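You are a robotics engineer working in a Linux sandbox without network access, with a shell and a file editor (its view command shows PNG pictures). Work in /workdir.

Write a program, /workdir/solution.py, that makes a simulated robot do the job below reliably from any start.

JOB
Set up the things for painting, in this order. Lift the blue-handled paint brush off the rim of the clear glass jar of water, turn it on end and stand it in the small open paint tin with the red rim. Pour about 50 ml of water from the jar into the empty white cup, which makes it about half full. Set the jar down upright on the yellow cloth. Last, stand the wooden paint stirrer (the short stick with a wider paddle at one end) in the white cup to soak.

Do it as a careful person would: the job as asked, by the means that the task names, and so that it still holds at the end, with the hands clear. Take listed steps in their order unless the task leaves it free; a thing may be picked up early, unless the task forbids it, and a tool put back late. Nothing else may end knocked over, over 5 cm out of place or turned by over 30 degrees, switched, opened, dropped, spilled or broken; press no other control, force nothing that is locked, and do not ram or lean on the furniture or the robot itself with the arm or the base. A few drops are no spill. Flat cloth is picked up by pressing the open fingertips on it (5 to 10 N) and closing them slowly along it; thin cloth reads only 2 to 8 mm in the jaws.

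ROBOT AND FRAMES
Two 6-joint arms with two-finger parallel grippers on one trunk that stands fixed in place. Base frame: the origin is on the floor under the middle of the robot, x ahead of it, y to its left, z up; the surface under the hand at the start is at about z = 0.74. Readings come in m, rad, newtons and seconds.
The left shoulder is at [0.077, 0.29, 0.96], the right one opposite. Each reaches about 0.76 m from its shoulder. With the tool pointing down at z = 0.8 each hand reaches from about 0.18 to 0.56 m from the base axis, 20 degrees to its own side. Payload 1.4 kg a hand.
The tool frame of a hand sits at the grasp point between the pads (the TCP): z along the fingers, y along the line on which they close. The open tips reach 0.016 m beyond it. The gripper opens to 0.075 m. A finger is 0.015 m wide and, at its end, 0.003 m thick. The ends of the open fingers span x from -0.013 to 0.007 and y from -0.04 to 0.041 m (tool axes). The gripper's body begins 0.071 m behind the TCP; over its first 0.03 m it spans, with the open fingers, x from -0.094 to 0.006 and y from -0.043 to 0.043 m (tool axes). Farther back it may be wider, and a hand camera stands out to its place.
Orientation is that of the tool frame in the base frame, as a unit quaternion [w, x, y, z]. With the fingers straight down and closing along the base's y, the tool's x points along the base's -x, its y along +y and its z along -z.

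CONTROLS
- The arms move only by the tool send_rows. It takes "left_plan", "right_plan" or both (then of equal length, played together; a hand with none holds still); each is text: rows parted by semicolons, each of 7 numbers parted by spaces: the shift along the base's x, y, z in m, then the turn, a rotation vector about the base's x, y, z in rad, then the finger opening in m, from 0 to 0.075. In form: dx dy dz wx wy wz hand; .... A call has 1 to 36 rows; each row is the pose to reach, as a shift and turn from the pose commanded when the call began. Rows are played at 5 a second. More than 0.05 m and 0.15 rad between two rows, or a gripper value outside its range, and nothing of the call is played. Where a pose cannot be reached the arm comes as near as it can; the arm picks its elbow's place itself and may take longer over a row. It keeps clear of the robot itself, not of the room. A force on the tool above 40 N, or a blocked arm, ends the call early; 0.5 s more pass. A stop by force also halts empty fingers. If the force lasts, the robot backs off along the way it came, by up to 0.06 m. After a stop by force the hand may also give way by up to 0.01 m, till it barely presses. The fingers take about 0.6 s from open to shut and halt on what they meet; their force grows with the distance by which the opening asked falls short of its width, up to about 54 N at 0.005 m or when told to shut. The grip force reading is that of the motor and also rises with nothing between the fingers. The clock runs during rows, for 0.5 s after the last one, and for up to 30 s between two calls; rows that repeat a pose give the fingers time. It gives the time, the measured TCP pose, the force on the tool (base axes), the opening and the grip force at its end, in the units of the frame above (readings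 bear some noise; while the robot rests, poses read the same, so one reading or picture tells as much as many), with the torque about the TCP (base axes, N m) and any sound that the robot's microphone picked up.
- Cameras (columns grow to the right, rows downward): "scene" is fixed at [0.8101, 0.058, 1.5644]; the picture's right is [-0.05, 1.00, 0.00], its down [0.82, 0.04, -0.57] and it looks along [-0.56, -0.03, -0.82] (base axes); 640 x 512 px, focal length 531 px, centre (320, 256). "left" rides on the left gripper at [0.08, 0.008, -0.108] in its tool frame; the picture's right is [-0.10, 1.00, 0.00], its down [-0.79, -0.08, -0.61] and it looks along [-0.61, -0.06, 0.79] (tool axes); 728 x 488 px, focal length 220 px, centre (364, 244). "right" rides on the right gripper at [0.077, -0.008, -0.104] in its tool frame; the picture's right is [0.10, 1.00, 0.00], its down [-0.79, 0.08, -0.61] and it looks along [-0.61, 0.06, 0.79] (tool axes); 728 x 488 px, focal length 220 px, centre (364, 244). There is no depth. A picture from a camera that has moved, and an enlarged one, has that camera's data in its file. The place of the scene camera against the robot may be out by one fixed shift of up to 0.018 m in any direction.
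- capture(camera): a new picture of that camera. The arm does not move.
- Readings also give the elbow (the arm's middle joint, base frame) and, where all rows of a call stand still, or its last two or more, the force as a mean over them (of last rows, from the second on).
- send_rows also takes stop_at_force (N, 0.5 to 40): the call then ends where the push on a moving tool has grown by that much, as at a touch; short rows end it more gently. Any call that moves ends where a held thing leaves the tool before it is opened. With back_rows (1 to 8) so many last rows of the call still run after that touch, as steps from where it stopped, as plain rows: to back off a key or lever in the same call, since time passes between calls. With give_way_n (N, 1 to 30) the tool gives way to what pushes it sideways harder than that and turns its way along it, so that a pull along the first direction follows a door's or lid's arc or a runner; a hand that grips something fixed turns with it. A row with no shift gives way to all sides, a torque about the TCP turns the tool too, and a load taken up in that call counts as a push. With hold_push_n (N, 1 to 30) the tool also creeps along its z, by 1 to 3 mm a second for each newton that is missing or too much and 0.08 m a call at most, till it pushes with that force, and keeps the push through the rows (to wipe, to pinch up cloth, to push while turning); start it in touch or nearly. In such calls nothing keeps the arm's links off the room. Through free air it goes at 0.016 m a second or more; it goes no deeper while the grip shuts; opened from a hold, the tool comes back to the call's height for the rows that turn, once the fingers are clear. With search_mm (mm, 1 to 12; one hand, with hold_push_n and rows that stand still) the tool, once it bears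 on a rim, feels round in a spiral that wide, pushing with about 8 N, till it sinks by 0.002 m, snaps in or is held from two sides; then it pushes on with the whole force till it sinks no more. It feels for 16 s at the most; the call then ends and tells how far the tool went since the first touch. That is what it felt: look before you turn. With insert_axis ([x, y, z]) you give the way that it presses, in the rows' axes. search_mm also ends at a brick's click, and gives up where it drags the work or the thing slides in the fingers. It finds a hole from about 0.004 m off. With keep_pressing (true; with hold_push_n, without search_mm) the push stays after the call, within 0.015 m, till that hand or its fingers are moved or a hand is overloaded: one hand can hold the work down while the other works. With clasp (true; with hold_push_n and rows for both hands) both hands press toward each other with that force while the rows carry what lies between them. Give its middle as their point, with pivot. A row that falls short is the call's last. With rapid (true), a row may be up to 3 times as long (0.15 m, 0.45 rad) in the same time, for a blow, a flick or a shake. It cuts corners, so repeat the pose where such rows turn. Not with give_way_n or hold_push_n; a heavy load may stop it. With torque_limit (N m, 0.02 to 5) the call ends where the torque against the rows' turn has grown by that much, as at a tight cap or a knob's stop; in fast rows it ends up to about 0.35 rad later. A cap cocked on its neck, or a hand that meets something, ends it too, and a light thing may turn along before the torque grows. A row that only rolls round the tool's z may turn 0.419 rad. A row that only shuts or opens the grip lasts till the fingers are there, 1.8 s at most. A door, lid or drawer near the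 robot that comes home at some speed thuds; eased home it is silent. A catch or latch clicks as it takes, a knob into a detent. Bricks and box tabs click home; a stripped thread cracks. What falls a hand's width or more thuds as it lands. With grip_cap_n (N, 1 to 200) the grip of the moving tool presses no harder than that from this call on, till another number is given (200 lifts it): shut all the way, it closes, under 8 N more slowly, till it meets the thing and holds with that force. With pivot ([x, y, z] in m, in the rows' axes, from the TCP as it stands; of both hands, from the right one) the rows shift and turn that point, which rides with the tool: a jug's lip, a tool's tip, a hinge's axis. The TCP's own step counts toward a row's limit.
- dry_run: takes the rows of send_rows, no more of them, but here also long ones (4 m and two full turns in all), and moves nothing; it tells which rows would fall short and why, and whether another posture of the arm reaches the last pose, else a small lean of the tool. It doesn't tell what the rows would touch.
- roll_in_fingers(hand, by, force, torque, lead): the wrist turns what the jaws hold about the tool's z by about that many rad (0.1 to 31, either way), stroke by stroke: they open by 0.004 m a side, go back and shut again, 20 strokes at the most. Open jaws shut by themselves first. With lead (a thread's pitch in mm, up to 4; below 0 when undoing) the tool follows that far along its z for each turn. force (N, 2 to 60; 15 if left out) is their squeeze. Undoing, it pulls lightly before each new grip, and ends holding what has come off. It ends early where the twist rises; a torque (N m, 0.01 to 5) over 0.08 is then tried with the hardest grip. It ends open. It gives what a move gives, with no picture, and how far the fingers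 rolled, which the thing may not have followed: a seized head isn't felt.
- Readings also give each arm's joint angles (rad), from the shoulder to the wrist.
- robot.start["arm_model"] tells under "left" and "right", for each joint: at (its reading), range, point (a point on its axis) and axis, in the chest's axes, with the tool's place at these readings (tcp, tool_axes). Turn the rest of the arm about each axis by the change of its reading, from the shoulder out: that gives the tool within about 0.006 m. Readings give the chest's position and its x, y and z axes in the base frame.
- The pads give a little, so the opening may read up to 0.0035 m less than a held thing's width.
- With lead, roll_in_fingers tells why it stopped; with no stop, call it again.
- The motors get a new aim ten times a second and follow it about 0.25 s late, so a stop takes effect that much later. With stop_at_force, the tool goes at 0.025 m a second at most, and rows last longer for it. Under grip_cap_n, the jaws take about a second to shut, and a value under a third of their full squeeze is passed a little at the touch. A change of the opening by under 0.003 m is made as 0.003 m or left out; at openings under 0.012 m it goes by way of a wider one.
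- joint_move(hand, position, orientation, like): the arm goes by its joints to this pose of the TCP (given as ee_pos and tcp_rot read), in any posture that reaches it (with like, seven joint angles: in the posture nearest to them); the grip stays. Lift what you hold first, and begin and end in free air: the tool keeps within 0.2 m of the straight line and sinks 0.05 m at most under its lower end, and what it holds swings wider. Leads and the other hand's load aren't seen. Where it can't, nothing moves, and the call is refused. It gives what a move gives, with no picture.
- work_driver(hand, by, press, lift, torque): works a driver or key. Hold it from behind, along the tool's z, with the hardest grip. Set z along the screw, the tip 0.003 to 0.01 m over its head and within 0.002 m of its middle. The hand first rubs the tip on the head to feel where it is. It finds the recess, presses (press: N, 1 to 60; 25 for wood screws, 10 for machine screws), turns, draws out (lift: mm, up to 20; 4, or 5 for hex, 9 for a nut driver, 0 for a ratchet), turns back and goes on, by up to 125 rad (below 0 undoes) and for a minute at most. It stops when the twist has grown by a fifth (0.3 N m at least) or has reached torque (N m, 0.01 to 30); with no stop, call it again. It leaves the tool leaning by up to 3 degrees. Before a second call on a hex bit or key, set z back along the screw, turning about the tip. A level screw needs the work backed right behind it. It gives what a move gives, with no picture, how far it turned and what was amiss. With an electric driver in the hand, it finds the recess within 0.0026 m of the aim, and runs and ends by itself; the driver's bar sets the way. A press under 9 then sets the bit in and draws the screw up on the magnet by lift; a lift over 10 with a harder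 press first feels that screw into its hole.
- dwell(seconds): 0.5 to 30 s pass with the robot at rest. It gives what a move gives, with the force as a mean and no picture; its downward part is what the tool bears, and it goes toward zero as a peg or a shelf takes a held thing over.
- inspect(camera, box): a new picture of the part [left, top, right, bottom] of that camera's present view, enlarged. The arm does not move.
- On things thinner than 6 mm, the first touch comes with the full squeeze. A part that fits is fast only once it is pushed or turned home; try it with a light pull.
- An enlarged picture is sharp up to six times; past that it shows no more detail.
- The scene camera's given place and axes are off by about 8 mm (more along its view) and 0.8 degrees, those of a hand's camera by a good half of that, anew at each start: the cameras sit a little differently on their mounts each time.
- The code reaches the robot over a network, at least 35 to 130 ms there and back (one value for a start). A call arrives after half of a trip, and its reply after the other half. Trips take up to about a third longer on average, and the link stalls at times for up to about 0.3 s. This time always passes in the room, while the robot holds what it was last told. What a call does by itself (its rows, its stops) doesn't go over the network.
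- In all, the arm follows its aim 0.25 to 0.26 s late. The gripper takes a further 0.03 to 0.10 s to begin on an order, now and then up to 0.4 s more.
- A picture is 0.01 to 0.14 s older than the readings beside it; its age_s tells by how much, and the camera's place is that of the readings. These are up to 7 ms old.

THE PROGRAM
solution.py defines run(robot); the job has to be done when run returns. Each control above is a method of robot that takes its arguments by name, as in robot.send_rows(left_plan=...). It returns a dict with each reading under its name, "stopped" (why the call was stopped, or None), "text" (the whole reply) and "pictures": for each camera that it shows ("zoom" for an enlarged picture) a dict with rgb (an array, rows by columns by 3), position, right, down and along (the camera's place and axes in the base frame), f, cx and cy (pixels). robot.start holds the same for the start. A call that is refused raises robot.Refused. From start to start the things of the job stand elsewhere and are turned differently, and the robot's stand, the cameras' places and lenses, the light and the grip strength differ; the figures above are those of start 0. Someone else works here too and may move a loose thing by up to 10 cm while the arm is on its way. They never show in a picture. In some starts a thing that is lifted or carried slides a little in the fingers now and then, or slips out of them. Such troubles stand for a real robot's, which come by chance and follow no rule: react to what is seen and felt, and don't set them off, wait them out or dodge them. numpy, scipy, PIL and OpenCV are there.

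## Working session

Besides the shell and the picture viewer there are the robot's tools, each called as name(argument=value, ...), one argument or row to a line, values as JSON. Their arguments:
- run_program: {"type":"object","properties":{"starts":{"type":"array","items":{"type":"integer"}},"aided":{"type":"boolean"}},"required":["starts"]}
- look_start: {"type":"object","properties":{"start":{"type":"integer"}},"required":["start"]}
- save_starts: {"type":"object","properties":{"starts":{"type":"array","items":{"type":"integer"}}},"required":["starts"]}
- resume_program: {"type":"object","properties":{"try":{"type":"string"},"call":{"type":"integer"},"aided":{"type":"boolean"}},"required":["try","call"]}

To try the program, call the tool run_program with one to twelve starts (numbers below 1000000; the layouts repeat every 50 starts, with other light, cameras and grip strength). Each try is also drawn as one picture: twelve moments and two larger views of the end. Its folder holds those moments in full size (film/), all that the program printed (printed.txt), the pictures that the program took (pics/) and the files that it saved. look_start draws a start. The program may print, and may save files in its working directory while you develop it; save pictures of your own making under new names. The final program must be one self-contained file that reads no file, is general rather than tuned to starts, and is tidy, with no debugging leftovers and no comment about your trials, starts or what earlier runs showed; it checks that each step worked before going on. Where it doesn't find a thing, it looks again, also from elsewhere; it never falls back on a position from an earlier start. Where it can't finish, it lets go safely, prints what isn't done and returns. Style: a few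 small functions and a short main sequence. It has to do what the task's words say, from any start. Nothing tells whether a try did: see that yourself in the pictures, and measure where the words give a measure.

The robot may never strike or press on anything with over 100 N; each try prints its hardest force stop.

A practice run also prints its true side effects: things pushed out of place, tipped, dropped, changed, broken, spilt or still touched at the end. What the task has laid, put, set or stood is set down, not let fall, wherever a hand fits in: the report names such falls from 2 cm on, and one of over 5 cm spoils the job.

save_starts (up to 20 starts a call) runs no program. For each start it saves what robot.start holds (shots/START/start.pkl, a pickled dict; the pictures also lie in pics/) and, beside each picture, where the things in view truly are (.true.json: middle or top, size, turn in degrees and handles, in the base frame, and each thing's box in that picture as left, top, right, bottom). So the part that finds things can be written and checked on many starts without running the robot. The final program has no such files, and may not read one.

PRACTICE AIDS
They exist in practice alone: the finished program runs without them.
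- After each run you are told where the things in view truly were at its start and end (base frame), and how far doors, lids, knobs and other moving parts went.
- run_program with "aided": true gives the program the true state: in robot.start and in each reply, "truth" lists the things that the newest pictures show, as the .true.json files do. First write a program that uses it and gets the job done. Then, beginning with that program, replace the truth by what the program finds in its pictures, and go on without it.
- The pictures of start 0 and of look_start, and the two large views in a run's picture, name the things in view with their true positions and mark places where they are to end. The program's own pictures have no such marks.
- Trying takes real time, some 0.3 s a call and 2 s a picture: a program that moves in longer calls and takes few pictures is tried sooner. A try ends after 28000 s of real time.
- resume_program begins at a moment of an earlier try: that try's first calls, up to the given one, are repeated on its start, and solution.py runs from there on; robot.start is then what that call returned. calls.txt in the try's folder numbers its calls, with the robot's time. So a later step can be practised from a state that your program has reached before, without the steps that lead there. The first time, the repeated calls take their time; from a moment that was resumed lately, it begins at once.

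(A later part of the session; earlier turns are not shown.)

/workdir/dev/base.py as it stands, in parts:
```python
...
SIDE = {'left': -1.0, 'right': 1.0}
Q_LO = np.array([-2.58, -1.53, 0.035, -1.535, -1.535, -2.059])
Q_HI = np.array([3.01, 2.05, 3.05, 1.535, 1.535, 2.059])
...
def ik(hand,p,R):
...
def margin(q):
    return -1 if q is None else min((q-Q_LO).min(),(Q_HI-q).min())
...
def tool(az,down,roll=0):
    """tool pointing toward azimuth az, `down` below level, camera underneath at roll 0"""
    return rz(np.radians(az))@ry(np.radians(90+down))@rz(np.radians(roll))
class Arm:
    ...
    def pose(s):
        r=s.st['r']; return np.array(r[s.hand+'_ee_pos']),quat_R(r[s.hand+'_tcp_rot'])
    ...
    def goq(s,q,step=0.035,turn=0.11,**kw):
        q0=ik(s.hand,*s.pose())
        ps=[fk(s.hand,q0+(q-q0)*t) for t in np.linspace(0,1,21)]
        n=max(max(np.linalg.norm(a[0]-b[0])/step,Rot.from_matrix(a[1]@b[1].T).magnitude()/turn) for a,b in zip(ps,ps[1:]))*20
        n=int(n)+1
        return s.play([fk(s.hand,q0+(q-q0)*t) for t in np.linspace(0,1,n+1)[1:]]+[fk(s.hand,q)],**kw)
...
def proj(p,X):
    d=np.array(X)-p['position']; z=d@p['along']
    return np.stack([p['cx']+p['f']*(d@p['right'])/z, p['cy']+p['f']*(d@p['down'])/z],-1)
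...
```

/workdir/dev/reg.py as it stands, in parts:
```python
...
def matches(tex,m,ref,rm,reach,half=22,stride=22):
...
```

```bash
cd /workdir/dev; cat > e_geo.py <<'E'
def run(robot):
    st={'r':robot.start}
    A={h:Arm(robot,h,st) for h in SIDE}
    park={h:ik(h,np.array([0.22,-0.33*SIDE[h],1.08]),tool(0,65)) for h in SIDE}
    A['right'].goq(park['right'])
    h='left'; a=A[h]
    sp=robot.start['pictures']['scene']; pics=[]
    for p,R,w in [([0.42,0.05,0.90],tool(-10,90),.075),([0.42,0.05,0.90],tool(-10,90,90),.075),([0.42,0.05,0.90],tool(-10,90,-90),0),([0.62,0.05,0.98],tool(-10,-25,0),.075),([0.4,-0.12,0.95],tool(-100,20,0),.075),([0.4,-0.12,0.95],tool(-100,0,60),.075)]:
        q=ik(h,np.array(p),R); a.goq(np.clip(q,Q_LO+.02,Q_HI-.02),w=w); p,R=a.pose()
        u,v=proj(sp,p+R@[-0.02,0,-0.12]); u=np.clip(u,190,450); v=np.clip(v,152,360)
        pics.append((p,R,robot.inspect(camera='scene',box=[int(u-190),int(v-152),int(u+190),int(v+152)])['pictures']['zoom']))
    pickle.dump(pics,open('pics.pkl','wb'))
E
cat base.py e_geo.py > ../solution.py; python3 - <<'E'
from base import *
for p,R,w in [([0.42,0.05,0.90],tool(-10,90),.075),([0.42,0.05,0.90],tool(-10,90,90),.075),([0.42,0.05,0.90],tool(-10,90,-90),0),([0.62,0.05,0.98],tool(-10,-25,0),.075),([0.4,-0.12,0.95],tool(-100,20,0),.075),([0.4,-0.12,0.95],tool(-100,0,60),.075)]:
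    q=ik('left',np.array(p),R); print(q,margin(q))
E
```

```text
[-5.68447919e-01  9.00524486e-01  8.45763063e-01  1.39530510e+00
 -4.70027408e-17 -3.93914993e-01] 0.13969489543414482
[-6.94233320e-01  7.83524536e-01  1.05410955e+00  1.30395856e+00
 -6.08184231e-17  1.05109593e+00] 0.23104143502103835
[-5.12122182e-01  6.13640098e-01  1.33867570e+00  1.18927686e+00
 -4.05619413e-17 -1.90838558e+00] 0.15061441602541947
[-0.51121275  0.9312627   1.80009431 -1.61943293 -0.30406735  0.14685389] -0.08443293245991512
[-0.65659332  0.58194353  1.57957847  0.07485478  0.98379764  0.57894919] 0.5512023647092101
[-0.64561462  0.66220496  2.03997257 -1.1313812   1.09971464  1.04719755] 0.40361879534009915
```

run_program(
  starts=[18],
  aided=true,
)

```text
start 18: the program ran to its end; ended at 29 s after 13 calls; force stops 0; side effects: none; picture: runs/006_start18/film.png
truly, at the start (base frame, m): paint brush middle [0.406, 0.071, 0.83], turned -90.0 degrees; paint pot middle [0.372, 0.238, 0.763], turned 131.0 degrees; water jar middle [0.405, 0.07, 0.782], turned -90.0 degrees; mixing cup middle [0.422, -0.066, 0.77], turned 176.0 degrees; yellow duster middle [0.623, 0.106, 0.74], its own corners [[0.523, 0.21, 0.741], [0.517, 0.012, 0.741], [0.716, 0.006, 0.742], [0.722, 0.203, 0.741]], 100% lying open; paint stirrer middle [0.397, -0.238, 0.744], turned 106.0 degrees; model skip middle [0.53, -0.045, 0.763], turned 0.0 degrees; spare wheel middle [0.52, -0.295, 0.751], turned -90.0 degrees; model timber middle [0.585, -0.188, 0.747], turned -85.0 degrees; model timber middle [0.6, -0.21, 0.747], turned -86.0 degrees; model timber middle [0.61, -0.125, 0.747], turned -104.0 degrees; green battery middle [0.53, -0.4, 0.75], turned -86.0 degrees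; cup of nuts middle [0.655, -0.035, 0.77], turned -90.0 degrees; spare floor panel middle [0.545, 0.4, 0.744], turned -90.0 degrees
truly, at the end (base frame, m): paint brush middle [0.406, 0.071, 0.83], turned -90.0 degrees; paint pot middle [0.372, 0.238, 0.763], turned 131.0 degrees; water jar middle [0.405, 0.07, 0.782], turned -90.0 degrees; mixing cup middle [0.422, -0.066, 0.77], turned 176.0 degrees; yellow duster middle [0.623, 0.106, 0.74], its own corners [[0.523, 0.21, 0.741], [0.517, 0.012, 0.741], [0.716, 0.006, 0.742], [0.722, 0.203, 0.741]], 100% lying open; paint stirrer middle [0.397, -0.238, 0.744], turned 106.0 degrees; model skip middle [0.53, -0.045, 0.763], turned 0.0 degrees; model timber middle [0.585, -0.188, 0.747], turned -85.0 degrees; spare wheel middle [0.52, -0.295, 0.751], turned -90.0 degrees; model timber middle [0.61, -0.125, 0.747], turned -104.0 degrees; model timber middle [0.6, -0.21, 0.747], turned -86.0 degrees; near cab door middle [0.225, -0.595, 0.899], turned to 0.0 degrees (shut 0.0, open 80.0); cup of nuts middle [0.655, -0.035, 0.77], turned -90.0 degrees; model pallet middle [0.625, -0.305, 0.745], turned -99.0 degrees; far cab door middle [0.399, -0.595, 0.899], turned to 0.0 degrees (shut 0.0, open 80.0); green battery middle [0.53, -0.4, 0.75], turned -86.0 degrees
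truly, parts that move: near cab door turns from 0 (shut) to 80 (open) degrees: 0 at the start, 0 to 0 on the way, 0 at the end; far cab door turns from 0 (shut) to 80 (open) degrees: 0 at the start, 0 to 0 on the way, 0 at the end
```

```bash
cd /workdir/dev; cat > v5.py <<'E'
from base import *
pics=pickle.load(open('../runs/006_start18/pics.pkl','rb')); ims=[]
for p,R,z in pics:
    im=(255*(z['rgb'][:,:,::-1]/255.)**0.7).astype(np.uint8).copy()
    v=R.T@(p-z['position']); k=int(np.argmax(abs(v))); a,b=[i for i in range(3) if i!=k]
    o=np.array([-0.044,0,-0.08])*np.eye(3)[k]
    for i in np.arange(-12,9 if a==0 else 13,2):
        for j in (np.arange(-26,3,2) if b==2 else np.arange(-12,13,2)):
            X=o.copy(); X[a]=i/100; X[b]=j/100; u=proj(z,p+R@X)
            cv2.circle(im,(int(u[0]),int(u[1])),2 if (i%10==0 or j%10==0) else 1,(0,255,0) if i and j else (0,0,255),-1)
    cv2.putText(im,'view along '+'xyz'[k]+str(np.round(v/np.linalg.norm(v),2)),(5,20),0,0.6,(255,0,0),2); ims.append(im)
cv2.imwrite('m0.png',np.vstack([np.hstack(ims[:3]),np.hstack(ims[3:])]))
E
python3 v5.py
```

```text
(no output)
```

View /workdir/dev/m0.png

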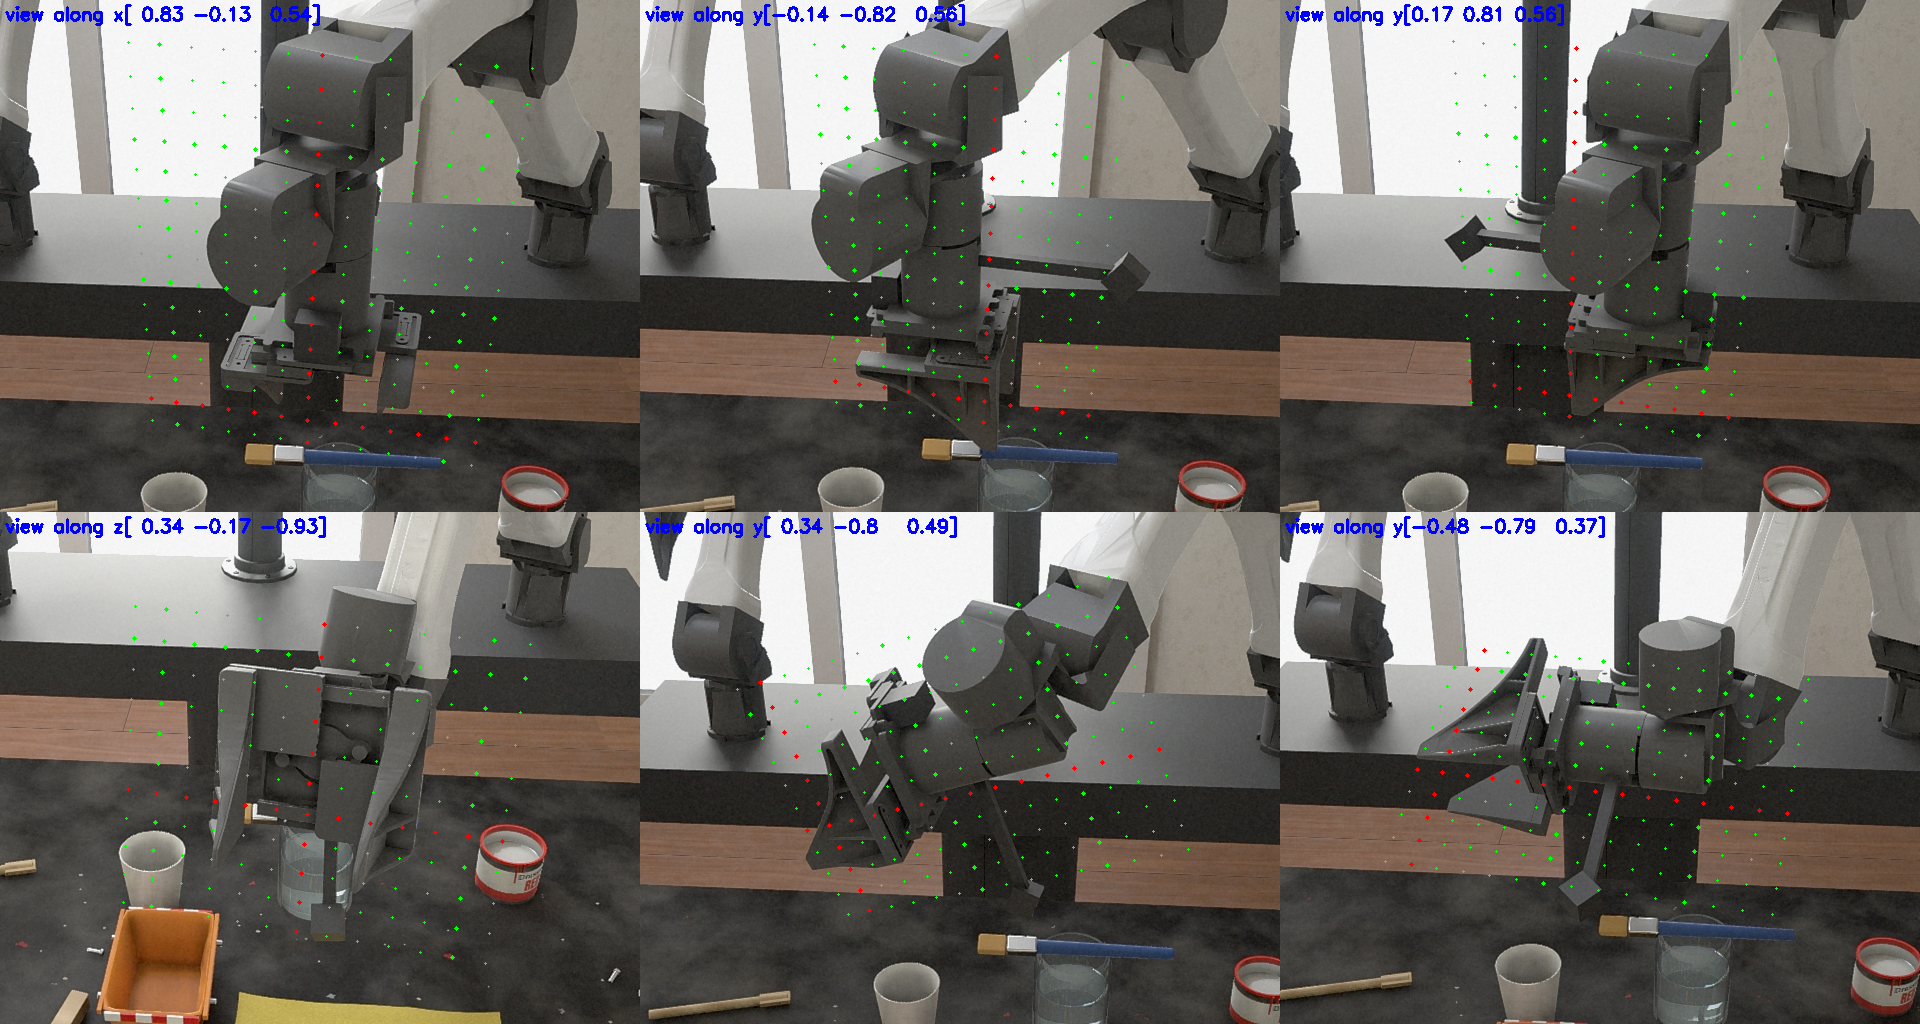

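```bash
mkdir -p /workdir/dev/parts; cd /workdir/dev; cat > parts/10_geometry.py <<'E'
"""Sets up the things for painting: brush into the tin, 50 ml of water into the
cup, jar onto the cloth, stirrer into the cup.

The arms' readings and the cameras' stated places are only roughly right, so the
program first calibrates them against one another on the grain of the bench.
Things are then found by matching their outlines in the pictures, and each grasp
is picked from many candidates for reach and clearance.
"""
import itertools

import cv2
import numpy as np
from scipy.optimize import least_squares
from scipy.spatial.transform import Rotation

BENCH = 0.74
X, Y, Z = np.eye(3)
rad = np.radians


class Trouble(Exception):
    """A step cannot be done."""


# ---------------------------------------------------------------- geometry

def unit(v):
    return v / (np.linalg.norm(v, axis=-1, keepdims=True) + 1e-12)


def frame(place=(0, 0, 0), turn=np.eye(3)):
    """4x4 poses from places and rotation matrices."""
    place, turn = np.asarray(place, float), np.asarray(turn, float)
    pose = np.zeros(np.broadcast_shapes(place.shape[:-1], turn.shape[:-2]) + (4, 4))
    pose[..., :3, :3], pose[..., :3, 3], pose[..., 3, 3] = turn, place, 1
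    return pose


def spin(axis, angle):
    """Poses turned about coordinate axis 0, 1 or 2."""
    i, j = (axis + 1) % 3, (axis + 2) % 3
    pose = np.zeros(np.shape(angle) + (4, 4))
    pose[..., axis, axis] = pose[..., 3, 3] = 1
    pose[..., i, i] = pose[..., j, j] = np.cos(angle)
    pose[..., j, i], pose[..., i, j] = np.sin(angle), -np.sin(angle)
    return pose


def nudge(six):
    """The pose of a shift and a rotation vector."""
    return frame(six[:3], Rotation.from_rotvec(six[3:]).as_matrix())


def raised(pose, height):
    return frame(height * Z) @ pose


def apply(pose, points):
    return np.asarray(points) @ np.swapaxes(pose[..., :3, :3], -1, -2) + pose[..., None, :3, 3]


def gap(start, end):
    """Shift and rotation vector, in base axes, that lead from one pose to another."""
    turn = Rotation.from_matrix(end[..., :3, :3] @ np.swapaxes(start[..., :3, :3], -1, -2))
    return end[..., :3, 3] - start[..., :3, 3], turn.as_rotvec()


def between(start, end, count):
    """Evenly spaced poses on the straight way from start to end."""
    shift, turn = gap(start, end)
    part = np.linspace(0, 1, count)[:, None]
    return frame(start[:3, 3] + part * shift, Rotation.from_rotvec(part * turn).as_matrix() @ start[:3, :3])


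def grid(*ranges):
    """All combinations of the given values, one flat array for each range."""
    return [values.ravel() for values in np.meshgrid(*ranges, indexing='ij')]


def span(reach, step):
    return np.arange(-round(reach / step), round(reach / step) + 1) * step


E
cat > parts/20_arm.py <<'E'
# ---------------------------------------------------------------- the arms

# Joints: base yaw, shoulder, elbow, wrist pitch, wrist yaw, roll; each with its axis,
# its place on the link before it, and the mass and centre of the link that it moves.
LINKS = [(2, (0, 0, 0), 0.0, (0, 0, 0)),
         (1, (0.02, 0, 0), 1.4, (0, 0, 0.132)),
         (1, (0, 0, 0.264), 1.0, (-0.03, 0, 0.122)),
         (1, (-0.06, 0, 0.245), 0.45, (0, 0, 0.037)),
         (0, (0, 0, 0.074), 0.37, (0, 0, 0.02)),
         (2, (0, 0, 0), 0.6, (0, 0, 0.07))]
WRIST_TO_TCP = np.array([0.044, 0, 0.1663])
LOWEST = np.array([-2.5, -1.53, 0.04, -1.535, -1.535, -2.059])
HIGHEST = np.array([2.5, 2.05, 3.05, 1.535, 1.535, 2.059])
FRICTION = rad([0.24, 0.55, 0.45, 0.40, 0.28, 0.26])    # how far a reading trails its command
PLAY = rad([0.13, 0.06, 0.0, 0.02, 0.06, 0.03])         # how far a link trails its reading
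GIVE = rad([0.0, 0.04, 0.10, 0.45, 1.0, 0.0])           # how far a link sags per N m
OPEN = 0.075


def chain(base, joints):
    """The poses of the six links, and last that of the tool."""
    poses = [base]
    for j, (axis, place, _, _) in enumerate(LINKS):
        poses.append(poses[-1] @ frame(place) @ spin(axis, joints[..., j]))
    return poses[1:] + [poses[-1] @ frame(WRIST_TO_TCP)]


def unchain(base, tool):
    """The joints, elbow up, that give these tool poses; NaN where out of reach."""
    local = np.linalg.inv(base) @ tool
    wrist = local[..., :3, 3] - local[..., :3, :3] @ WRIST_TO_TCP
    yaw = np.arctan2(wrist[..., 1], wrist[..., 0])
    turn = spin(2, -yaw) @ local
    pitch = (np.arctan2(turn[..., 0, 2], turn[..., 2, 2]) + 1) % (2 * np.pi) - 1
    out = np.hypot(wrist[..., 0], wrist[..., 1]) - 0.02 - 0.074 * np.sin(pitch)
    up = wrist[..., 2] - 0.074 * np.cos(pitch)
    upper, fore = 0.264, np.hypot(0.06, 0.245)
    cosine = (out ** 2 + up ** 2 - upper ** 2 - fore ** 2) / (2 * upper * fore)
    bend = np.arccos(np.where(abs(cosine) <= 1, cosine, np.nan))
    shoulder = np.arctan2(out, up) - np.arctan2(fore * np.sin(bend), upper + fore * cosine)
    elbow = bend + np.arctan2(0.06, 0.245)
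    return np.stack([yaw, shoulder, elbow, pitch - shoulder - elbow,
                     -np.arcsin(np.clip(turn[..., 1, 2], -1, 1)),
                     np.arctan2(turn[..., 1, 0], turn[..., 1, 1])], -1)


def sag(joints, load):
    """How far each link hangs beyond its reading, with this many kg in the hand."""
    poses = chain(np.eye(4), joints)
    weights = [(mass, apply(pose, [centre])[..., 0, :]) for pose, (_, _, mass, centre) in zip(poses, LINKS)]
    weights.append((load, poses[-1][..., :3, 3]))
    torques = [sum(9.81 * mass * np.cross(Z, at - poses[j][..., :3, 3]) for mass, at in weights[j:])
               * poses[j][..., :3, LINKS[j][0]] for j in range(6)]
    return GIVE * np.stack(torques, -2).sum(-1)


def leeway(joints):
    """The angle left to the nearest joint limit or to a stretched elbow."""
    room = np.minimum(joints - LOWEST, HIGHEST - joints).min(-1)
    return np.nan_to_num(np.minimum(room, joints[..., 2] - 0.45), nan=-1.0)


class Arm:
    """One arm. Its joints are those of the readings; its poses are the calibrated ones."""

    def __init__(self, robot, name):
        self.robot, self.name = robot, name
        self.side = 1 if name == 'right' else -1
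        self.stated_base = frame((0.06, -0.3 * self.side, 0.96))
        self.errors = np.zeros(18)      # joint zeros, base pose, camera pose
        self.trend = np.zeros(6)        # which way each joint last moved
        self.opening, self.load = OPEN, 0.0
        self.read(robot.start)
        stated_tool = chain(self.stated_base, self.joints)[-1]
        self.stated_mount = np.linalg.inv(stated_tool) @ stated_pose(robot.start['pictures'][name])

    def read(self, reply):
        angles = np.array(reply[self.name + '_joint angles'])[[0, 1, 3, 4, 5, 6]]
        self.joints = (angles - [0, 0, 0, 0, np.pi / 2, 0]) * self.mirror()
        self.width = reply[self.name + '_width']
        self.force = np.array(reply[self.name + '_wrist_force'])

    def mirror(self):
        return np.array([self.side, 1, 1, 1, self.side, self.side])

    def base(self):
        return self.stated_base @ nudge(self.errors[6:12])

    def mount(self):
        return self.stated_mount @ nudge(self.errors[12:])

    def bent(self):
        """The joints as they stand now, short of their unknown zeros."""
        return self.joints + sag(self.joints, self.load) - PLAY * self.trend

    def links(self, joints):
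        return chain(self.base(), joints + self.errors[:6] + sag(joints, self.load))

    def pose(self):
        return chain(self.base(), self.bent() + self.errors[:6])[-1]

    def solve(self, tool):
        joints = unchain(self.base(), tool) - self.errors[:6]
        return joints - sag(joints, self.load)

    def rows_for(self, path, speed):
        """Respaces a path of joints to rows that start and end gently."""
        tools = chain(self.stated_base, path)[-1]
        shift, turn = (np.linalg.norm(part, axis=-1) for part in gap(tools[:-1], tools[1:]))
        length = np.r_[0, np.cumsum(np.maximum(shift / 0.034, turn / 0.1) / speed + 1e-6)]
        part = np.linspace(0, 1, int(1.25 * length[-1]) + 2)[1:]
        at = length[-1] * (part - 0.25 * np.sin(2 * np.pi * part) / (2 * np.pi))
        return np.stack([np.interp(at, length, values) for values in path.T], -1)

    def send(self, rows, **options):
        """Plays rows of joints, each pushed on by as much as friction will hold it back."""
        start = chain(self.stated_base, self.joints + FRICTION * self.trend)[-1]
        aims, last = [], self.joints
        for row in rows:
            moving = abs(row - last) > rad(0.15)
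            self.trend = np.where(moving, np.sign(row - last), self.trend)
            last = np.where(moving, row, last)
            aims.append(row + FRICTION * self.trend)
        steps = np.hstack(gap(start, chain(self.stated_base, np.array(aims))[-1]))
        plan = ';'.join(' '.join(f'{value:.5f}' for value in (*step, self.opening)) for step in steps)
        reply = self.robot.send_rows(**{self.name + '_plan': plan}, **options)
        self.read(reply)
        return reply['stopped']

    def follow(self, path, speed=1.0, **options):
        """Moves along a path of joints; tells why it was stopped, if it was."""
        if not np.isfinite(path).all():
            raise Trouble(f'the {self.name} arm cannot reach that far')
        rows = self.rows_for(np.vstack([self.joints, np.clip(path, LOWEST, HIGHEST)]), speed)
        for part in np.array_split(rows, (len(rows) + 34) // 35):
            stopped = self.send(np.vstack([part, part[-1]]), **options)
            if stopped:
                return stopped
        return None

    def line(self, tool, speed=0.5, **options):
        return self.follow(self.solve(between(self.pose(), tool, 25)[1:]), speed, **options)

    def reach(self, tool, speed=0.5, within=0.002):
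        """Goes straight to a pose and corrects what is left over."""
        for _ in range(3):
            stopped = self.line(tool, speed)
            if stopped or np.linalg.norm(gap(self.pose(), tool)[0]) < within:
                break
        return stopped

    def grip(self, opening, force=200):
        self.opening = opening
        self.send([self.joints] * 4, grip_cap_n=force)


E
cat > parts/30_views.py <<'E'
# ---------------------------------------------------------------- pictures

def stated_pose(picture):
    axes = np.stack([picture['right'], picture['down'], picture['along']], 1)
    return frame(picture['position'], Rotation.from_matrix(axes).as_matrix())


def blur(image, sigma):
    return cv2.GaussianBlur(image, (0, 0), sigma)


class View:
    """A picture with its camera's pose."""

    def __init__(self, picture, pose, balance=1.0):
        self.rgb = (picture['rgb'] / balance).astype(np.float32)
        self.lens = np.array([[picture['f'], 0, picture['cx'] - 0.5],
                              [0, picture['f'], picture['cy'] - 0.5], [0, 0, 1]])
        self.pose = pose

    @property
    def eye(self):
        return self.pose[:3, 3]

    def project(self, points):
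        """Pixel places of points; far outside the picture for those behind the camera."""
        seen = (points - self.eye) @ (self.pose[:3, :3] @ self.lens.T)
        return np.where(seen[..., 2:] > 0.01, seen[..., :2] / np.maximum(seen[..., 2:], 0.01), -1e4)

    def ground(self, pixels, height=BENCH):
        """Where the rays through these pixels meet a level."""
        rays = np.c_[pixels, np.ones(len(pixels))] @ (self.pose[:3, :3] @ np.linalg.inv(self.lens)).T
        return self.eye + rays * (height - self.eye[2]) / rays[:, 2:]

    def sample(self, image, points, outside=0.0):
        """An image's values where it shows points given as rows by columns by 3."""
        pixels = self.project(points).astype(np.float32)
        return cv2.remap(image, pixels, None, cv2.INTER_LINEAR, borderValue=(outside,) * 3)


CELL = 0.0015
PLAN = np.stack(np.meshgrid(np.arange(0.12, 0.9, CELL), np.arange(-0.55, 0.6, CELL), [BENCH], indexing='ij'), -1)[:, :, 0]


def cell_of(points):
    return (points[..., :2] - PLAN[0, 0, :2]) / CELL


def colour_cast(view):
    """The tint that the camera gives to the dark grey bench."""
    colours = view.sample(blur(view.rgb, 1.5), PLAN[60:400:4, 100:650:4]).reshape(-1, 3)
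    colours = colours[colours.min(1) > 5]
    colours = colours[colours.sum(1) < np.percentile(colours.sum(1), 60)]
    return np.median(colours / colours.mean(1, keepdims=True), 0)


def bare_bench(view):
    """Which cells of the plan show something dark, grey and smooth."""
    rgb = blur(view.rgb, 1.0)
    light = np.log(rgb.mean(2) + 10)
    edge = np.hypot(cv2.Sobel(light, -1, 1, 0), cv2.Sobel(light, -1, 0, 1)) / 8
    bare = (edge < 0.075) & (np.ptp(rgb, axis=2) < 0.33 * (rgb.mean(2) + 25)) & (rgb.mean(2) < 175)
    bare = cv2.erode(bare.astype(np.float32), np.ones((3, 3)))
    steep = np.linalg.norm(PLAN - view.eye, axis=-1) < 3.2 * (view.eye[2] - BENCH)
    return ((view.sample(bare, PLAN) > 0.99) & steep).astype(np.float32)


def grain(view):
    """The mottling of the bench as seen from straight above, and where it is seen."""
    bare = bare_bench(view)
    light = view.sample(np.log(blur(view.rgb, 1.0).mean(2) + 10), PLAN) * bare
    fine, coarse = (blur(light, sigma) / (blur(bare, sigma) + 1e-4) for sigma in (1.3, 6))
    detail = (fine - coarse) * bare
    spread = np.sqrt(blur(detail ** 2, 10) / (blur(bare, 10) + 1e-4))
    return np.clip(detail / (spread + 0.006), -2.5, 2.5), bare


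def peak_offset(before, peak, after):
    return (before - after) / (2 * (before + after - 2 * peak) - 1e-9)


def match_grain(view, reference, reach, half=22):
    """Points on the bench where the view puts them, and where the reference does."""
    (detail, bare), (known, known_bare) = grain(view), reference
    known = np.pad(known, reach)
    pairs = []
    for i, j in itertools.product(*(range(0, size - 2 * half, half) for size in bare.shape)):
        patch = np.s_[i:i + 2 * half, j:j + 2 * half]
        shared = bare[patch] * known_bare[patch]
        if shared.mean() < 0.4:
            continue
        window = known[i:i + 2 * (half + reach), j:j + 2 * (half + reach)]
        fit = cv2.matchTemplate(window, detail[patch], cv2.TM_CCORR_NORMED)
        _, best, _, (b, a) = cv2.minMaxLoc(fit)
        if best > 0.4 and 0 < min(a, b) and max(a, b) < 2 * reach:
            shift = a - reach + peak_offset(*fit[a - 1:a + 2, b]), b - reach + peak_offset(*fit[a, b - 1:b + 2]), 0
            middle = np.average(PLAN[patch].reshape(-1, 3), 0, shared.ravel())
            pairs.append((middle, middle + CELL * np.array(shift)))
    return np.reshape(pairs, (-1, 2, 3))


def agreeing(pairs, within):
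    """Those pairs that one mapping of the plane explains, if there are enough of them."""
    if len(pairs) >= 12:
        _, good = cv2.findHomography(1e3 * pairs[:, 0, :2], 1e3 * pairs[:, 1, :2], cv2.RANSAC, 1e3 * within)
        if good is not None and good.sum() >= max(12, 0.3 * len(pairs)):
            return pairs[good.ravel() > 0]
    return pairs[:0]


E
cat > parts/40_rig.py <<'E'
# ---------------------------------------------------------------- calibration

ARM_DOUBT = np.r_[0.02, 0.02, 0.02, 0.05, 0.04, 0.04,           # joint zeros
                  0.008, 0.005, 0.004, 0.006, 0.014, 0.002,     # base pose
                  0.005, 0.005, 0.007, 0.008, 0.008, 0.008]     # camera pose
SCENE_DOUBT = np.r_[[0.015] * 3, [0.014] * 3]


class Rig:
    """Both arms and the three cameras, brought into one frame."""

    def __init__(self, robot):
        self.robot = robot
        self.arms = [Arm(robot, 'left'), Arm(robot, 'right')]
        self.pictures = dict(robot.start['pictures'])
        self.casts = {name: colour_cast(View(picture, stated_pose(picture)))
                      for name, picture in self.pictures.items()}
        self.scene_errors = np.zeros(6)
        self.bench_view = None
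        self.sightings = []

    def other(self, arm):
        return self.arms[1 - self.arms.index(arm)]

    def camera_pose(self, arm=None):
        if arm:
            return arm.pose() @ arm.mount()
        return stated_pose(self.pictures['scene']) @ nudge(self.scene_errors)

    def look(self, arm=None, at=None, size=0.1):
        """A picture from a hand's or the scene camera, enlarged round a point if one is given."""
        name, pose = arm.name if arm else 'scene', self.camera_pose(arm)
        if at is None:
            picture = self.robot.capture(camera=name)['pictures'][name]
        else:
            whole = View(self.pictures[name], pose)
            full = np.array(whole.rgb.shape[1::-1])
            pixels = whole.lens[0, 0] * size / max((at - whole.eye) @ pose[:3, 2], 0.05)
            box = full * np.clip(pixels / full[1], 1 / 6, 0.95)
            corner = np.clip(whole.project(at) - box / 2, 0, full - box)
            picture = self.robot.inspect(camera=name, box=[int(v) for v in (*corner, *(corner + box))])['pictures']['zoom']
        return View(picture, pose, self.casts[name])

    def sight(self, arm):
        """Keeps a picture of the bench from where the hand is now."""
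        view = self.look(arm)
        self.sightings.append({'arm': arm, 'joints': arm.bent(), 'view': view})
        return view

    def adopt(self, errors):
        self.arms[0].errors, self.arms[1].errors, self.scene_errors = np.split(errors, [18, 36])
        self.bench_view.pose = self.camera_pose()
        for arm in self.arms:
            own = [sighting for sighting in self.sightings if sighting['arm'] is arm]
            joints = np.array([sighting['joints'] for sighting in own]) + arm.errors[:6]
            for sighting, pose in zip(own, chain(arm.base(), joints)[-1] @ arm.mount()):
                sighting['view'].pose = pose

    def refit(self, reach, within, only=None):
        """Matches the sightings to the scene picture and fits all errors to the matches."""
        reference = grain(self.bench_view)
        for sighting in only or self.sightings:
            pairs = agreeing(match_grain(sighting['view'], reference, reach), within)
            sighting['pixels'] = sighting['view'].project(pairs[:, 0]), self.bench_view.project(pairs[:, 1])
        doubt = np.r_[ARM_DOUBT, ARM_DOUBT, SCENE_DOUBT]

        def misfit(errors):
            self.adopt(errors)
            pixels = np.concatenate([(s['view'].project(self.bench_view.ground(s['pixels'][1])) - s['pixels'][0]).ravel()
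                                     for s in self.sightings])
            return np.r_[pixels / (1 + pixels ** 2) ** 0.25 / 2, errors / doubt]

        start = np.r_[self.arms[0].errors, self.arms[1].errors, self.scene_errors]
        fit = least_squares(misfit, start, x_scale=doubt, max_nfev=25, ftol=1e-4)
        self.adopt(fit.x)
        return np.median(abs(fit.fun[:-len(doubt)])) * 2

    def matched(self, arm):
        return sum(len(s['pixels'][0]) >= 25 for s in self.sightings if s['arm'] is arm)


E
cat > pick_poses.py <<'E'
exec(''.join(open(f'parts/{n}.py').read() for n in ['10_geometry','20_arm','30_views','40_rig']))
np.set_printoptions(precision=2,suppress=True,linewidth=200)
rng=np.random.default_rng(0)
base=frame((0.06,-0.3,0.96))
mount=frame((0.08,-0.008,-0.108),Rotation.from_matrix(np.array([[0.1,1,0],[-.79,.08,-.61],[-.61,.06,.79]]).T).as_matrix())
def campose(q,e): return chain(base@nudge(e[6:12]),q+e[:6])[-1]@mount@nudge(e[12:])
def tool(az,down,roll): return spin(2,rad(az))@spin(1,rad(90+down))@spin(2,rad(roll))
N=60000
T=frame(np.c_[rng.uniform(.25,.6,N),rng.uniform(-.33,.12,N),rng.uniform(.92,1.0,N)])@tool(rng.uniform(-150,150,N),rng.uniform(20,90,N),rng.uniform(-180,180,N))
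q=unchain(base,T); C=T@mount; L=chain(base,q)
low=np.min([apply(T,[[-.1,s*.065,-.055] for s in(1,-1)]+[[.095,0,-.12],[0,.05,.016],[0,-.05,.016]])[...,2].min(-1),L[4][:,2,3]-.09],0)
ok=(leeway(q)>.15)&(C[:,2,2]<-.55)&(low>.905)&(C[:,2,3]<1.1)&(C[:,1,3]<.13)&(C[:,1,3]>-.36)&(C[:,0,3]>.2)&(L[4][:,1,3]>-.34)
q=q[ok][:900]; print(len(q))
G=np.stack(np.meshgrid(np.arange(.23,.62,.033),np.arange(-.36,.4,.033),[.74]),-1).reshape(-1,3)
G=G[~((G[:,0]>.48)&(G[:,1]<.24))&~((abs(G[:,0]-.41)<.06)&(abs(G[:,1]-.06)<.16))]
def pix(q,e):
    V=View({'rgb':np.zeros((1,1,3)),'f':220,'cx':364,'cy':244},campose(q,e)); return V.project(G),V
Hs=[];ns=[]
for qq in q:
    u,V=pix(qq,np.zeros(18)); vis=(u[:,0]>20)&(u[:,0]<708)&(u[:,1]>20)&(u[:,1]<468)&~((u[:,1]>200)&(abs(u[:,0]-364)<190))&(np.linalg.norm(G-V.eye,axis=1)<2.6*(V.eye[2]-.74))
    J=np.stack([(pix(qq,1e-5*k)[0]-u)[vis].ravel()/1e-5 for k in np.eye(18)],-1); H=J.T@J/1.5**2
    Jq=J[:,:6]; n=np.diag(rad([.06,.06,.06,.06,.06,.06])**-2.)   # per-picture joint noise
    H=H-(J.T@Jq/1.5**2)@np.linalg.inv(Jq.T@Jq/1.5**2+n)@(Jq.T@J/1.5**2)
    Hs.append(H if vis.sum()>45 else 0*H); ns.append(vis.sum())
Hs=np.array(Hs)
M=4000
Tw=frame(np.c_[rng.uniform(.25,.62,M),rng.uniform(-.3,.15,M),rng.uniform(.76,.87,M)])@tool(rng.uniform(-180,180,M),rng.uniform(25,90,M),rng.choice([0,180],M))
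qw=unchain(base,Tw); qw=qw[leeway(qw)>.1][:200]
f=lambda e:chain(base@nudge(e[6:12]),qw+e[:6])[-1][:,:3,3]
Jw=np.stack([(f(1e-5*k)-f(np.zeros(18))).ravel()/1e-5 for k in np.eye(18)],-1); W=Jw.T@Jw/len(qw)
H0=np.diag(ARM_DOUBT**-2.)
for n in (6,8):
    sel=list(rng.choice(np.where(np.array(ns)>60)[0],n))
    for it in range(4*n):
        sel.pop(0); H=H0+Hs[sel].sum(0); c=np.einsum('nij,ji->n',np.linalg.inv(H+Hs),W); c[sel]=9; sel.append(int(c.argmin()))
    print(n,'tcp rms mm',1e3*np.sqrt(c.min()))
    best=min(itertools.permutations(sel),key=lambda o:abs(np.diff(np.vstack([[0,0,1.9,.8,0,0],q[list(o)],[0,0,1.9,.8,0,0]]),axis=0)).max(1).sum())
    for i in best: print(list(np.round(q[i],2).tolist()),ns[i],chain(base,q[i])[-1][:3,3],campose(q[i],np.zeros(18))[:3,3])
print(unchain(base,frame((.22,-.33,1.08))@tool(0,65,0)))
E
python3 pick_poses.py
```

```text
900
6 tcp rms mm 1.0341363814954176
[0.53, 0.11, 1.96, 0.79, 0.78, -0.46] 53 [ 0.39 -0.26  0.97] [ 0.28 -0.27  1.06]
[1.24, -0.0, 2.44, -0.43, 0.17, -1.8] 66 [0.27 0.09 0.99] [ 0.29 -0.02  1.06]
[0.68, -0.72, 2.46, 0.79, -0.22, -1.87] 120 [ 0.26 -0.15  0.99] [ 0.3  -0.24  1.08]
[1.4, 0.43, 1.73, 1.28, 0.76, -1.26] 96 [ 0.25 -0.02  0.96] [0.24 0.   1.09]
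[0.03, -0.06, 2.23, 0.72, -0.81, 0.5] 134 [ 0.3  -0.16  0.96] [ 0.21 -0.22  1.03]
[0.61, 0.63, 1.07, 1.33, 0.06, 1.01] 90 [ 0.4  -0.03  0.96] [ 0.31 -0.01  1.06]
8 tcp rms mm 0.8868880084998906
[0.03, -0.06, 2.23, 0.72, -0.81, 0.5] 134 [ 0.3  -0.16  0.96] [ 0.21 -0.22  1.03]
[0.16, 0.16, 1.83, 1.28, 0.19, 1.9] 52 [ 0.35 -0.24  0.93] [ 0.36 -0.14  1.02]
[0.54, 0.78, 0.89, 1.28, -0.41, 1.01] 113 [0.41 0.03 0.97] [0.34 0.01 1.08]
[0.61, 0.69, 1.22, 1.33, 0.71, -0.4] 73 [ 0.44 -0.18  0.96] [ 0.37 -0.18  1.07]
[1.4, 0.43, 1.73, 1.28, 0.76, -1.26] 96 [ 0.25 -0.02  0.96] [0.24 0.   1.09]
[0.81, 0.23, 2.03, 0.84, 0.6, -1.54] 69 [ 0.37 -0.16  0.92] [ 0.37 -0.16  1.06]
[0.68, -0.72, 2.46, 0.79, -0.22, -1.87] 120 [ 0.26 -0.15  0.99] [ 0.3  -0.24  1.08]
[1.24, -0.0, 2.44, -0.43, 0.17, -1.8] 66 [0.27 0.09 0.99] [ 0.29 -0.02  1.06]
[-0.23 -0.53  1.81  1.44 -0.1  -0.21]
```

```bash
cd /workdir/dev; cat >> parts/40_rig.py <<'E'
PARK = np.array([-0.1, -0.5, 1.85, 1.3, 0, 0])
SURVEY = np.array([[0.03, -0.06, 2.23, 0.72, -0.81, 0.5], [0.16, 0.16, 1.83, 1.28, 0.19, 1.9],
                   [0.54, 0.78, 0.89, 1.28, -0.41, 1.01], [0.61, 0.69, 1.22, 1.33, 0.71, -0.4],
                   [1.35, 0.43, 1.73, 1.28, 0.76, -1.26], [0.81, 0.23, 2.03, 0.84, 0.6, -1.54],
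                   [1.2, 0.0, 2.44, -0.43, 0.17, -1.8], [0.68, -0.72, 2.46, 0.79, -0.22, -1.87]])


def calibrate(rig):
    """Shows the bench to each hand's camera from several postures and fits the rig to it."""
    for arm in rig.arms:
        arm.follow([PARK * arm.mirror()])
    rig.bench_view = rig.look()
    for arm in rig.arms:
        for joints in SURVEY:
            arm.follow([joints * arm.mirror()])
            rig.sight(arm)
        arm.follow([PARK * arm.mirror()])
    for reach, within in ((45, 0.006), (16, 0.004), (5, 0.002)):
        misfit = rig.refit(reach, within)
        print(misfit, [len(s['pixels'][0]) for s in rig.sightings])
    if misfit > 1 or min(rig.matched(arm) for arm in rig.arms) < 4:
        raise Trouble('the cameras could not be calibrated on the bench')


E
cat > e_close.py <<'E'
import pickle,time
def tool(az,down,roll=0): return spin(2,rad(az))@spin(1,rad(90+down))@spin(2,rad(roll))
def vd(v): return dict(rgb=v.rgb.astype(np.float16),lens=v.lens,pose=v.pose)
def run(robot):
    np.set_printoptions(precision=1,suppress=True,linewidth=200)
    T={t['name']:t for t in robot.start['truth']}
    rig=Rig(robot); t=time.time(); calibrate(rig); print(time.time()-t)
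    for a in rig.arms: print(np.degrees(a.errors[:6]),a.errors[6:9]*1e3,np.degrees(a.errors[9:12]),a.errors[12:15]*1e3)
    out={'truth':T,'scene':vd(rig.bench_view),'sight':[vd(s['view']) for s in rig.sightings]}
    for n in ['water jar','paint pot','mixing cup','paint stirrer','paint brush']:
        if n in T: out[n]=[vd(rig.look(None,np.array(T[n]['centre']),0.12 if n[6]!='b' else 0.17))]
    for a,names in zip(rig.arms,[['paint pot','water jar'],['mixing cup']]):
        for n in names:
            c=np.array(T[n]['centre']); az=np.degrees(np.arctan2(*(c-a.base()[:3,3])[1::-1]))
            for down,back,z in ((90,0.0,0.9),(50,0.02,0.88)):
                P=frame((c[0]-back*np.cos(rad(az)),c[1]-back*np.sin(rad(az)),z))@tool(az,down)
                a.follow([a.solve(raised(P,0.05))]); e=[]
                for k in range(3): a.line(P); e.append(gap(a.pose(),P)[0]*1e3)
                v=rig.look(a); pr=agreeing(match_grain(v,grain(rig.bench_view),8),0.003)
                print(n,*e,'|',len(pr),np.mean(pr[:,1]-pr[:,0],0)[:2]*1e3 if len(pr) else '')
                out[n]+=[vd(rig.look(a,c,0.13))]
        a.follow([PARK*a.mirror()])
    pickle.dump(out,open('views.pkl','wb'))
E
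cat > mk.sh <<'E'
#!/bin/sh
cd /workdir/dev; cat parts/*.py "$@" > ../solution.py
E
chmod +x mk.sh; ./mk.sh e_close.py; cat > lib.py <<'E'
import glob,pickle,json,time,sys,os
exec(''.join(open(f).read() for f in sorted(glob.glob('/workdir/dev/parts/*.py'))))
np.set_printoptions(precision=2,suppress=True,linewidth=200)
def tool(az,down,roll=0): return spin(2,rad(az))@spin(1,rad(90+down))@spin(2,rad(roll))
def dv(d):
    v=View({'rgb':d['rgb'],'f':1,'cx':0,'cy':0},d['pose']); v.lens=d['lens']; return v
def bgr(v): return np.clip(v.rgb[:,:,::-1],0,255).astype(np.uint8).copy()
def sheet(ims,cols,name='m0.png',size=None):
    h,w=size or (max(i.shape[0] for i in ims),max(i.shape[1] for i in ims)); rows=(len(ims)+cols-1)//cols
    S=np.zeros((rows*h,cols*w,3),np.uint8)
    for k,i in enumerate(ims):
        if size: f=min(h/i.shape[0],w/i.shape[1]); i=cv2.resize(i,(int(i.shape[1]*f),int(i.shape[0]*f)),interpolation=cv2.INTER_AREA)
        S[k//cols*h:k//cols*h+i.shape[0],k%cols*w:k%cols*w+i.shape[1]]=i
    cv2.imwrite('/workdir/dev/'+name,S)
E
python3 - <<'E'
exec(open('/workdir/dev/lib.py').read())
base=frame((0.06,-0.3,0.96)); Q=np.vstack([PARK,SURVEY,PARK])
for a,b in zip(Q,Q[1:]):
    q=a+np.linspace(0,1,20)[:,None]*(b-a); L=chain(base,q)
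    P=apply(L[-1],[[-.1,s*.065,-.055] for s in(1,-1)]+[[.095,0,-.12],[0,.05,.016],[0,-.05,.016]])
    print(P.min((0,1))*100,P.max((0,1))*100,L[4][:,:3,3].min(0)*100)
E
```

```text
[ 11.33 -39.03  90.99] [ 40.7  -11.53 116.7 ] [ 21.35 -31.54 106.32]
[ 19.41 -33.97  90.93] [ 42.75 -11.53 107.8 ] [ 31.86 -29.22 106.32]
[ 27.43 -33.97  91.21] [ 53.86   7.74 110.21] [ 35.7  -25.21 110.23]
[ 31.11 -20.68  89.02] [ 53.49   7.74 110.08] [ 41.39  -5.86 106.5 ]
[ 14.09 -20.68  91.46] [ 52.99   7.22 111.29] [ 13.56  -5.26 104.3 ]
[ 14.09 -20.36  90.51] [ 41.29   6.94 111.05] [ 13.56  -7.51 103.36]
[ 16.69 -20.36  87.9 ] [ 41.29  11.91 107.36] [ 16.54  -7.51 102.99]
[ 12.76 -25.7   92.58] [ 33.69  11.91 108.68] [ 16.54 -21.2  104.41]
[ 11.33 -39.03  94.  ] [ 34.05  -8.1  116.7 ] [ 16.89 -31.54 111.58]
```

run_program(
  starts=[0,4],
  aided=true,
)

```text
start 0: the program ran to its end; ended at 150 s after 80 calls; force stops 0; side effects: none; picture: runs/007_start0/film.png
truly, at the start (base frame, m): paint brush middle [0.406, 0.071, 0.83], turned -90.0 degrees; paint pot middle [0.415, 0.186, 0.763], turned 24.0 degrees; water jar middle [0.405, 0.07, 0.782], turned -90.0 degrees; mixing cup middle [0.372, -0.047, 0.77], turned 180.0 degrees; yellow duster middle [0.623, 0.106, 0.74], its own corners [[0.523, 0.21, 0.741], [0.517, 0.012, 0.741], [0.716, 0.006, 0.742], [0.722, 0.203, 0.741]], 100% lying open; paint stirrer middle [0.242, -0.168, 0.744], turned -148.0 degrees; model skip middle [0.53, -0.045, 0.763], turned 0.0 degrees; spare wheel middle [0.52, -0.295, 0.751], turned -90.0 degrees; model timber middle [0.585, -0.188, 0.747], turned -85.0 degrees; model timber middle [0.61, -0.125, 0.747], turned -104.0 degrees; model timber middle [0.6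, -0.21, 0.747], turned -86.0 degrees
truly, at the end (base frame, m): paint brush middle [0.406, 0.071, 0.83], turned -90.0 degrees; paint pot middle [0.415, 0.186, 0.763], turned 24.0 degrees; water jar middle [0.405, 0.07, 0.782], turned -90.0 degrees; mixing cup middle [0.372, -0.047, 0.77], turned 180.0 degrees; yellow duster middle [0.623, 0.106, 0.74], its own corners [[0.523, 0.21, 0.741], [0.517, 0.012, 0.741], [0.716, 0.006, 0.742], [0.722, 0.203, 0.741]], 100% lying open; paint stirrer middle [0.242, -0.168, 0.744], turned -148.0 degrees; near cab door middle [0.225, -0.595, 0.899], turned to 0.0 degrees (shut 0.0, open 80.0); far cab door middle [0.399, -0.595, 0.899], turned to 0.0 degrees (shut 0.0, open 80.0); model truck middle [0.312, -0.807, 0.885], turned -90.0 degrees; truck front wheels middle [0.312, -0.615, 0.783], turned to -0.0 degrees (shut 0.0, open 360.0); spare wheel middle [0.52, -0.295, 0.751], turned -90.0 degrees; green battery middle [0.53, -0.4, 0.75], turned -86.0 degrees
truly, parts that move: far cab door turns from 0 (shut) to 80 (open) degrees: 0 at the start, 0 to 0 on the way, 0 at the end; truck front wheels turns from 0 (shut) to 360 (open) degrees: -0 at the start, -0 to -0 on the way, -0 at the end; near cab door turns from 0 (shut) to 80 (open) degrees: 0 at the start, 0 to 0 on the way, 0 at the end
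0.4452995053126425 [131, 102, 119, 113, 141, 123, 19, 49, 155, 64, 125, 79, 145, 155, 114, 104]
0.3830246289618422 [142, 126, 132, 111, 235, 197, 81, 112, 179, 80, 145, 106, 206, 201, 152, 161]
0.34583160565976734 [118, 120, 125, 108, 224, 185, 31, 77, 156, 79, 122, 88, 195, 192, 147, 132]
157.7667465209961
[-0.3  0.6 -0.2 -4.1  0.1 -3.2] [-6.6  1.2  4.1] [ 0.2 -1.  -0. ] [ 0.2 -1.6 -0.9]
[ 0.2  0.4 -0.2 -1.6  1.7 -2.2] [2.7 0.1 3.7] [ 0.3 -0.4  0. ] [ -2.5   3.1 -13.3]
paint pot [-1.5 -1.3  1.5] [ 1.  -0.3  0.7] [-2.3 -0.1  0.4] | 156 [-0.4 -1. ]
paint pot [ 1.5 -2.6  1.2] [-1.   0.2 -0.2] [-0.6 -1.9 -1. ] | 53 [ 2.  -0.6]
water jar [-1.  -0.2 -1.9] [ 0.5 -0.9  0.3] [ 0.2 -0.9 -0.2] | 151 [-0.4 -2.2]
water jar [-0.5 -3.1  0.8] [ 0.3 -0.1  1.2] [ 0.2 -0.5  1.4] | 68 [ 0.4 -0.8]
mixing cup [0.1 2.7 1.7] [-0.2  0.7 -2.1] [-1.  -0.3  0.9] | 134 [0.3 1.1]
mixing cup [0.4 1.5 0.1] [0.2 0.3 0.6] [0.  0.6 0.6] | 68 [-1.1 -2.5]

start 4: the program ran to its end; ended at 146 s after 80 calls; force stops 0; side effects: none; picture: runs/007_start4/film.png
truly, at the start (base frame, m): paint brush middle [0.406, 0.121, 0.83], turned -90.0 degrees; paint pot middle [0.29, 0.252, 0.763], turned 41.0 degrees; water jar middle [0.405, 0.12, 0.782], turned -90.0 degrees; mixing cup middle [0.423, -0.064, 0.77], turned -130.0 degrees; yellow duster middle [0.623, 0.156, 0.74], its own corners [[0.523, 0.26, 0.741], [0.517, 0.062, 0.741], [0.716, 0.056, 0.742], [0.722, 0.253, 0.741]], 100% lying open; paint stirrer middle [0.286, -0.115, 0.744], turned -83.0 degrees; model skip middle [0.53, 0.005, 0.763], turned 0.0 degrees; spare wheel middle [0.52, -0.245, 0.751], turned -90.0 degrees; spare floor panel middle [0.545, 0.45, 0.744], turned -90.0 degrees; model timber middle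 [0.585, -0.138, 0.747], turned -85.0 degrees; model timber middle [0.61, -0.075, 0.747], turned -104.0 degrees; model timber middle [0.6, -0.16, 0.747], turned -86.0 degrees
truly, at the end (base frame, m): paint brush middle [0.406, 0.121, 0.83], turned -90.0 degrees; paint pot middle [0.29, 0.252, 0.763], turned 41.0 degrees; water jar middle [0.405, 0.12, 0.782], turned -90.0 degrees; mixing cup middle [0.423, -0.064, 0.77], turned -130.0 degrees; yellow duster middle [0.623, 0.156, 0.74], its own corners [[0.523, 0.26, 0.741], [0.517, 0.062, 0.741], [0.716, 0.056, 0.742], [0.722, 0.253, 0.741]], 100% lying open; paint stirrer middle [0.286, -0.115, 0.744], turned -83.0 degrees; near cab door middle [0.225, -0.545, 0.899], turned to 0.0 degrees (shut 0.0, open 80.0); far cab door middle [0.399, -0.545, 0.899], turned to 0.0 degrees (shut 0.0, open 80.0); model truck middle [0.312, -0.757, 0.885], turned -90.0 degrees; truck front wheels middle [0.312, -0.565, 0.783], turned to -0.0 degrees (shut 0.0, open 360.0); spare wheel middle [0.52, -0.245, 0.751], turned -90.0 degrees; green battery middle [0.53, -0.35, 0.75], turned -86.0 degrees
truly, parts that move: near cab door turns from 0 (shut) to 80 (open) degrees: 0 at the start, 0 to 0 on the way, 0 at the end; far cab door turns from 0 (shut) to 80 (open) degrees: 0 at the start, 0 to 0 on the way, 0 at the end; truck front wheels turns from 0 (shut) to 360 (open) degrees: -0 at the start, -0 to -0 on the way, -0 at the end
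0.4230351584924414 [138, 96, 142, 92, 175, 144, 93, 99, 106, 77, 136, 115, 173, 148, 101, 79]
0.3868217121884018 [155, 93, 148, 91, 196, 177, 117, 146, 167, 83, 152, 128, 196, 175, 117, 134]
0.36642014770382364 [133, 89, 138, 87, 187, 170, 107, 131, 121, 80, 145, 118, 180, 157, 104, 106]
169.960440158844
[ 0.5  0.4  0.6 -2.2  2.   1.4] [1.5 1.5 4.1] [-0.  -0.9  0. ] [ 1.4  3.3 11.3]
[-0.3  0.4  0.1 -2.9 -1.4 -0.2] [-4.4 -1.5  3.7] [ 0.  -0.8 -0. ] [ 5.2 -4.7 -2.1]
paint pot [ 2.1 -0.4 -0.4] [-1.1  0.4 -0.6] [ 0.6 -0.8  0. ] | 179 [-1.3 -1.3]
paint pot [ -4.    0.1 -51.7] [ -4.    0.1 -51.7] [ -4.    0.1 -51.7] | 148 [-0.3 -1.7]
water jar [-2.   1.7  1.2] [ 2.  -0.1  0.5] [0.1 1.  1.4] | 133 [ 0.3 -0.5]
water jar [ 1.7 -1.1  0.6] [-1.   1.1  0.5] [ 1.1  0.8 -0.3] | 54 [0.2 2.7]
mixing cup [-2.2  1.3  1.8] [2.7 2.6 1. ] [-3.6 -2.3 -1.2] | 134 [-0.8 -1.1]
mixing cup [ 1.   1.1 -0.3] [-0.   0.5  0.2] [0.1 0.6 0.8] | 46 [-1.8 -1.4]
```

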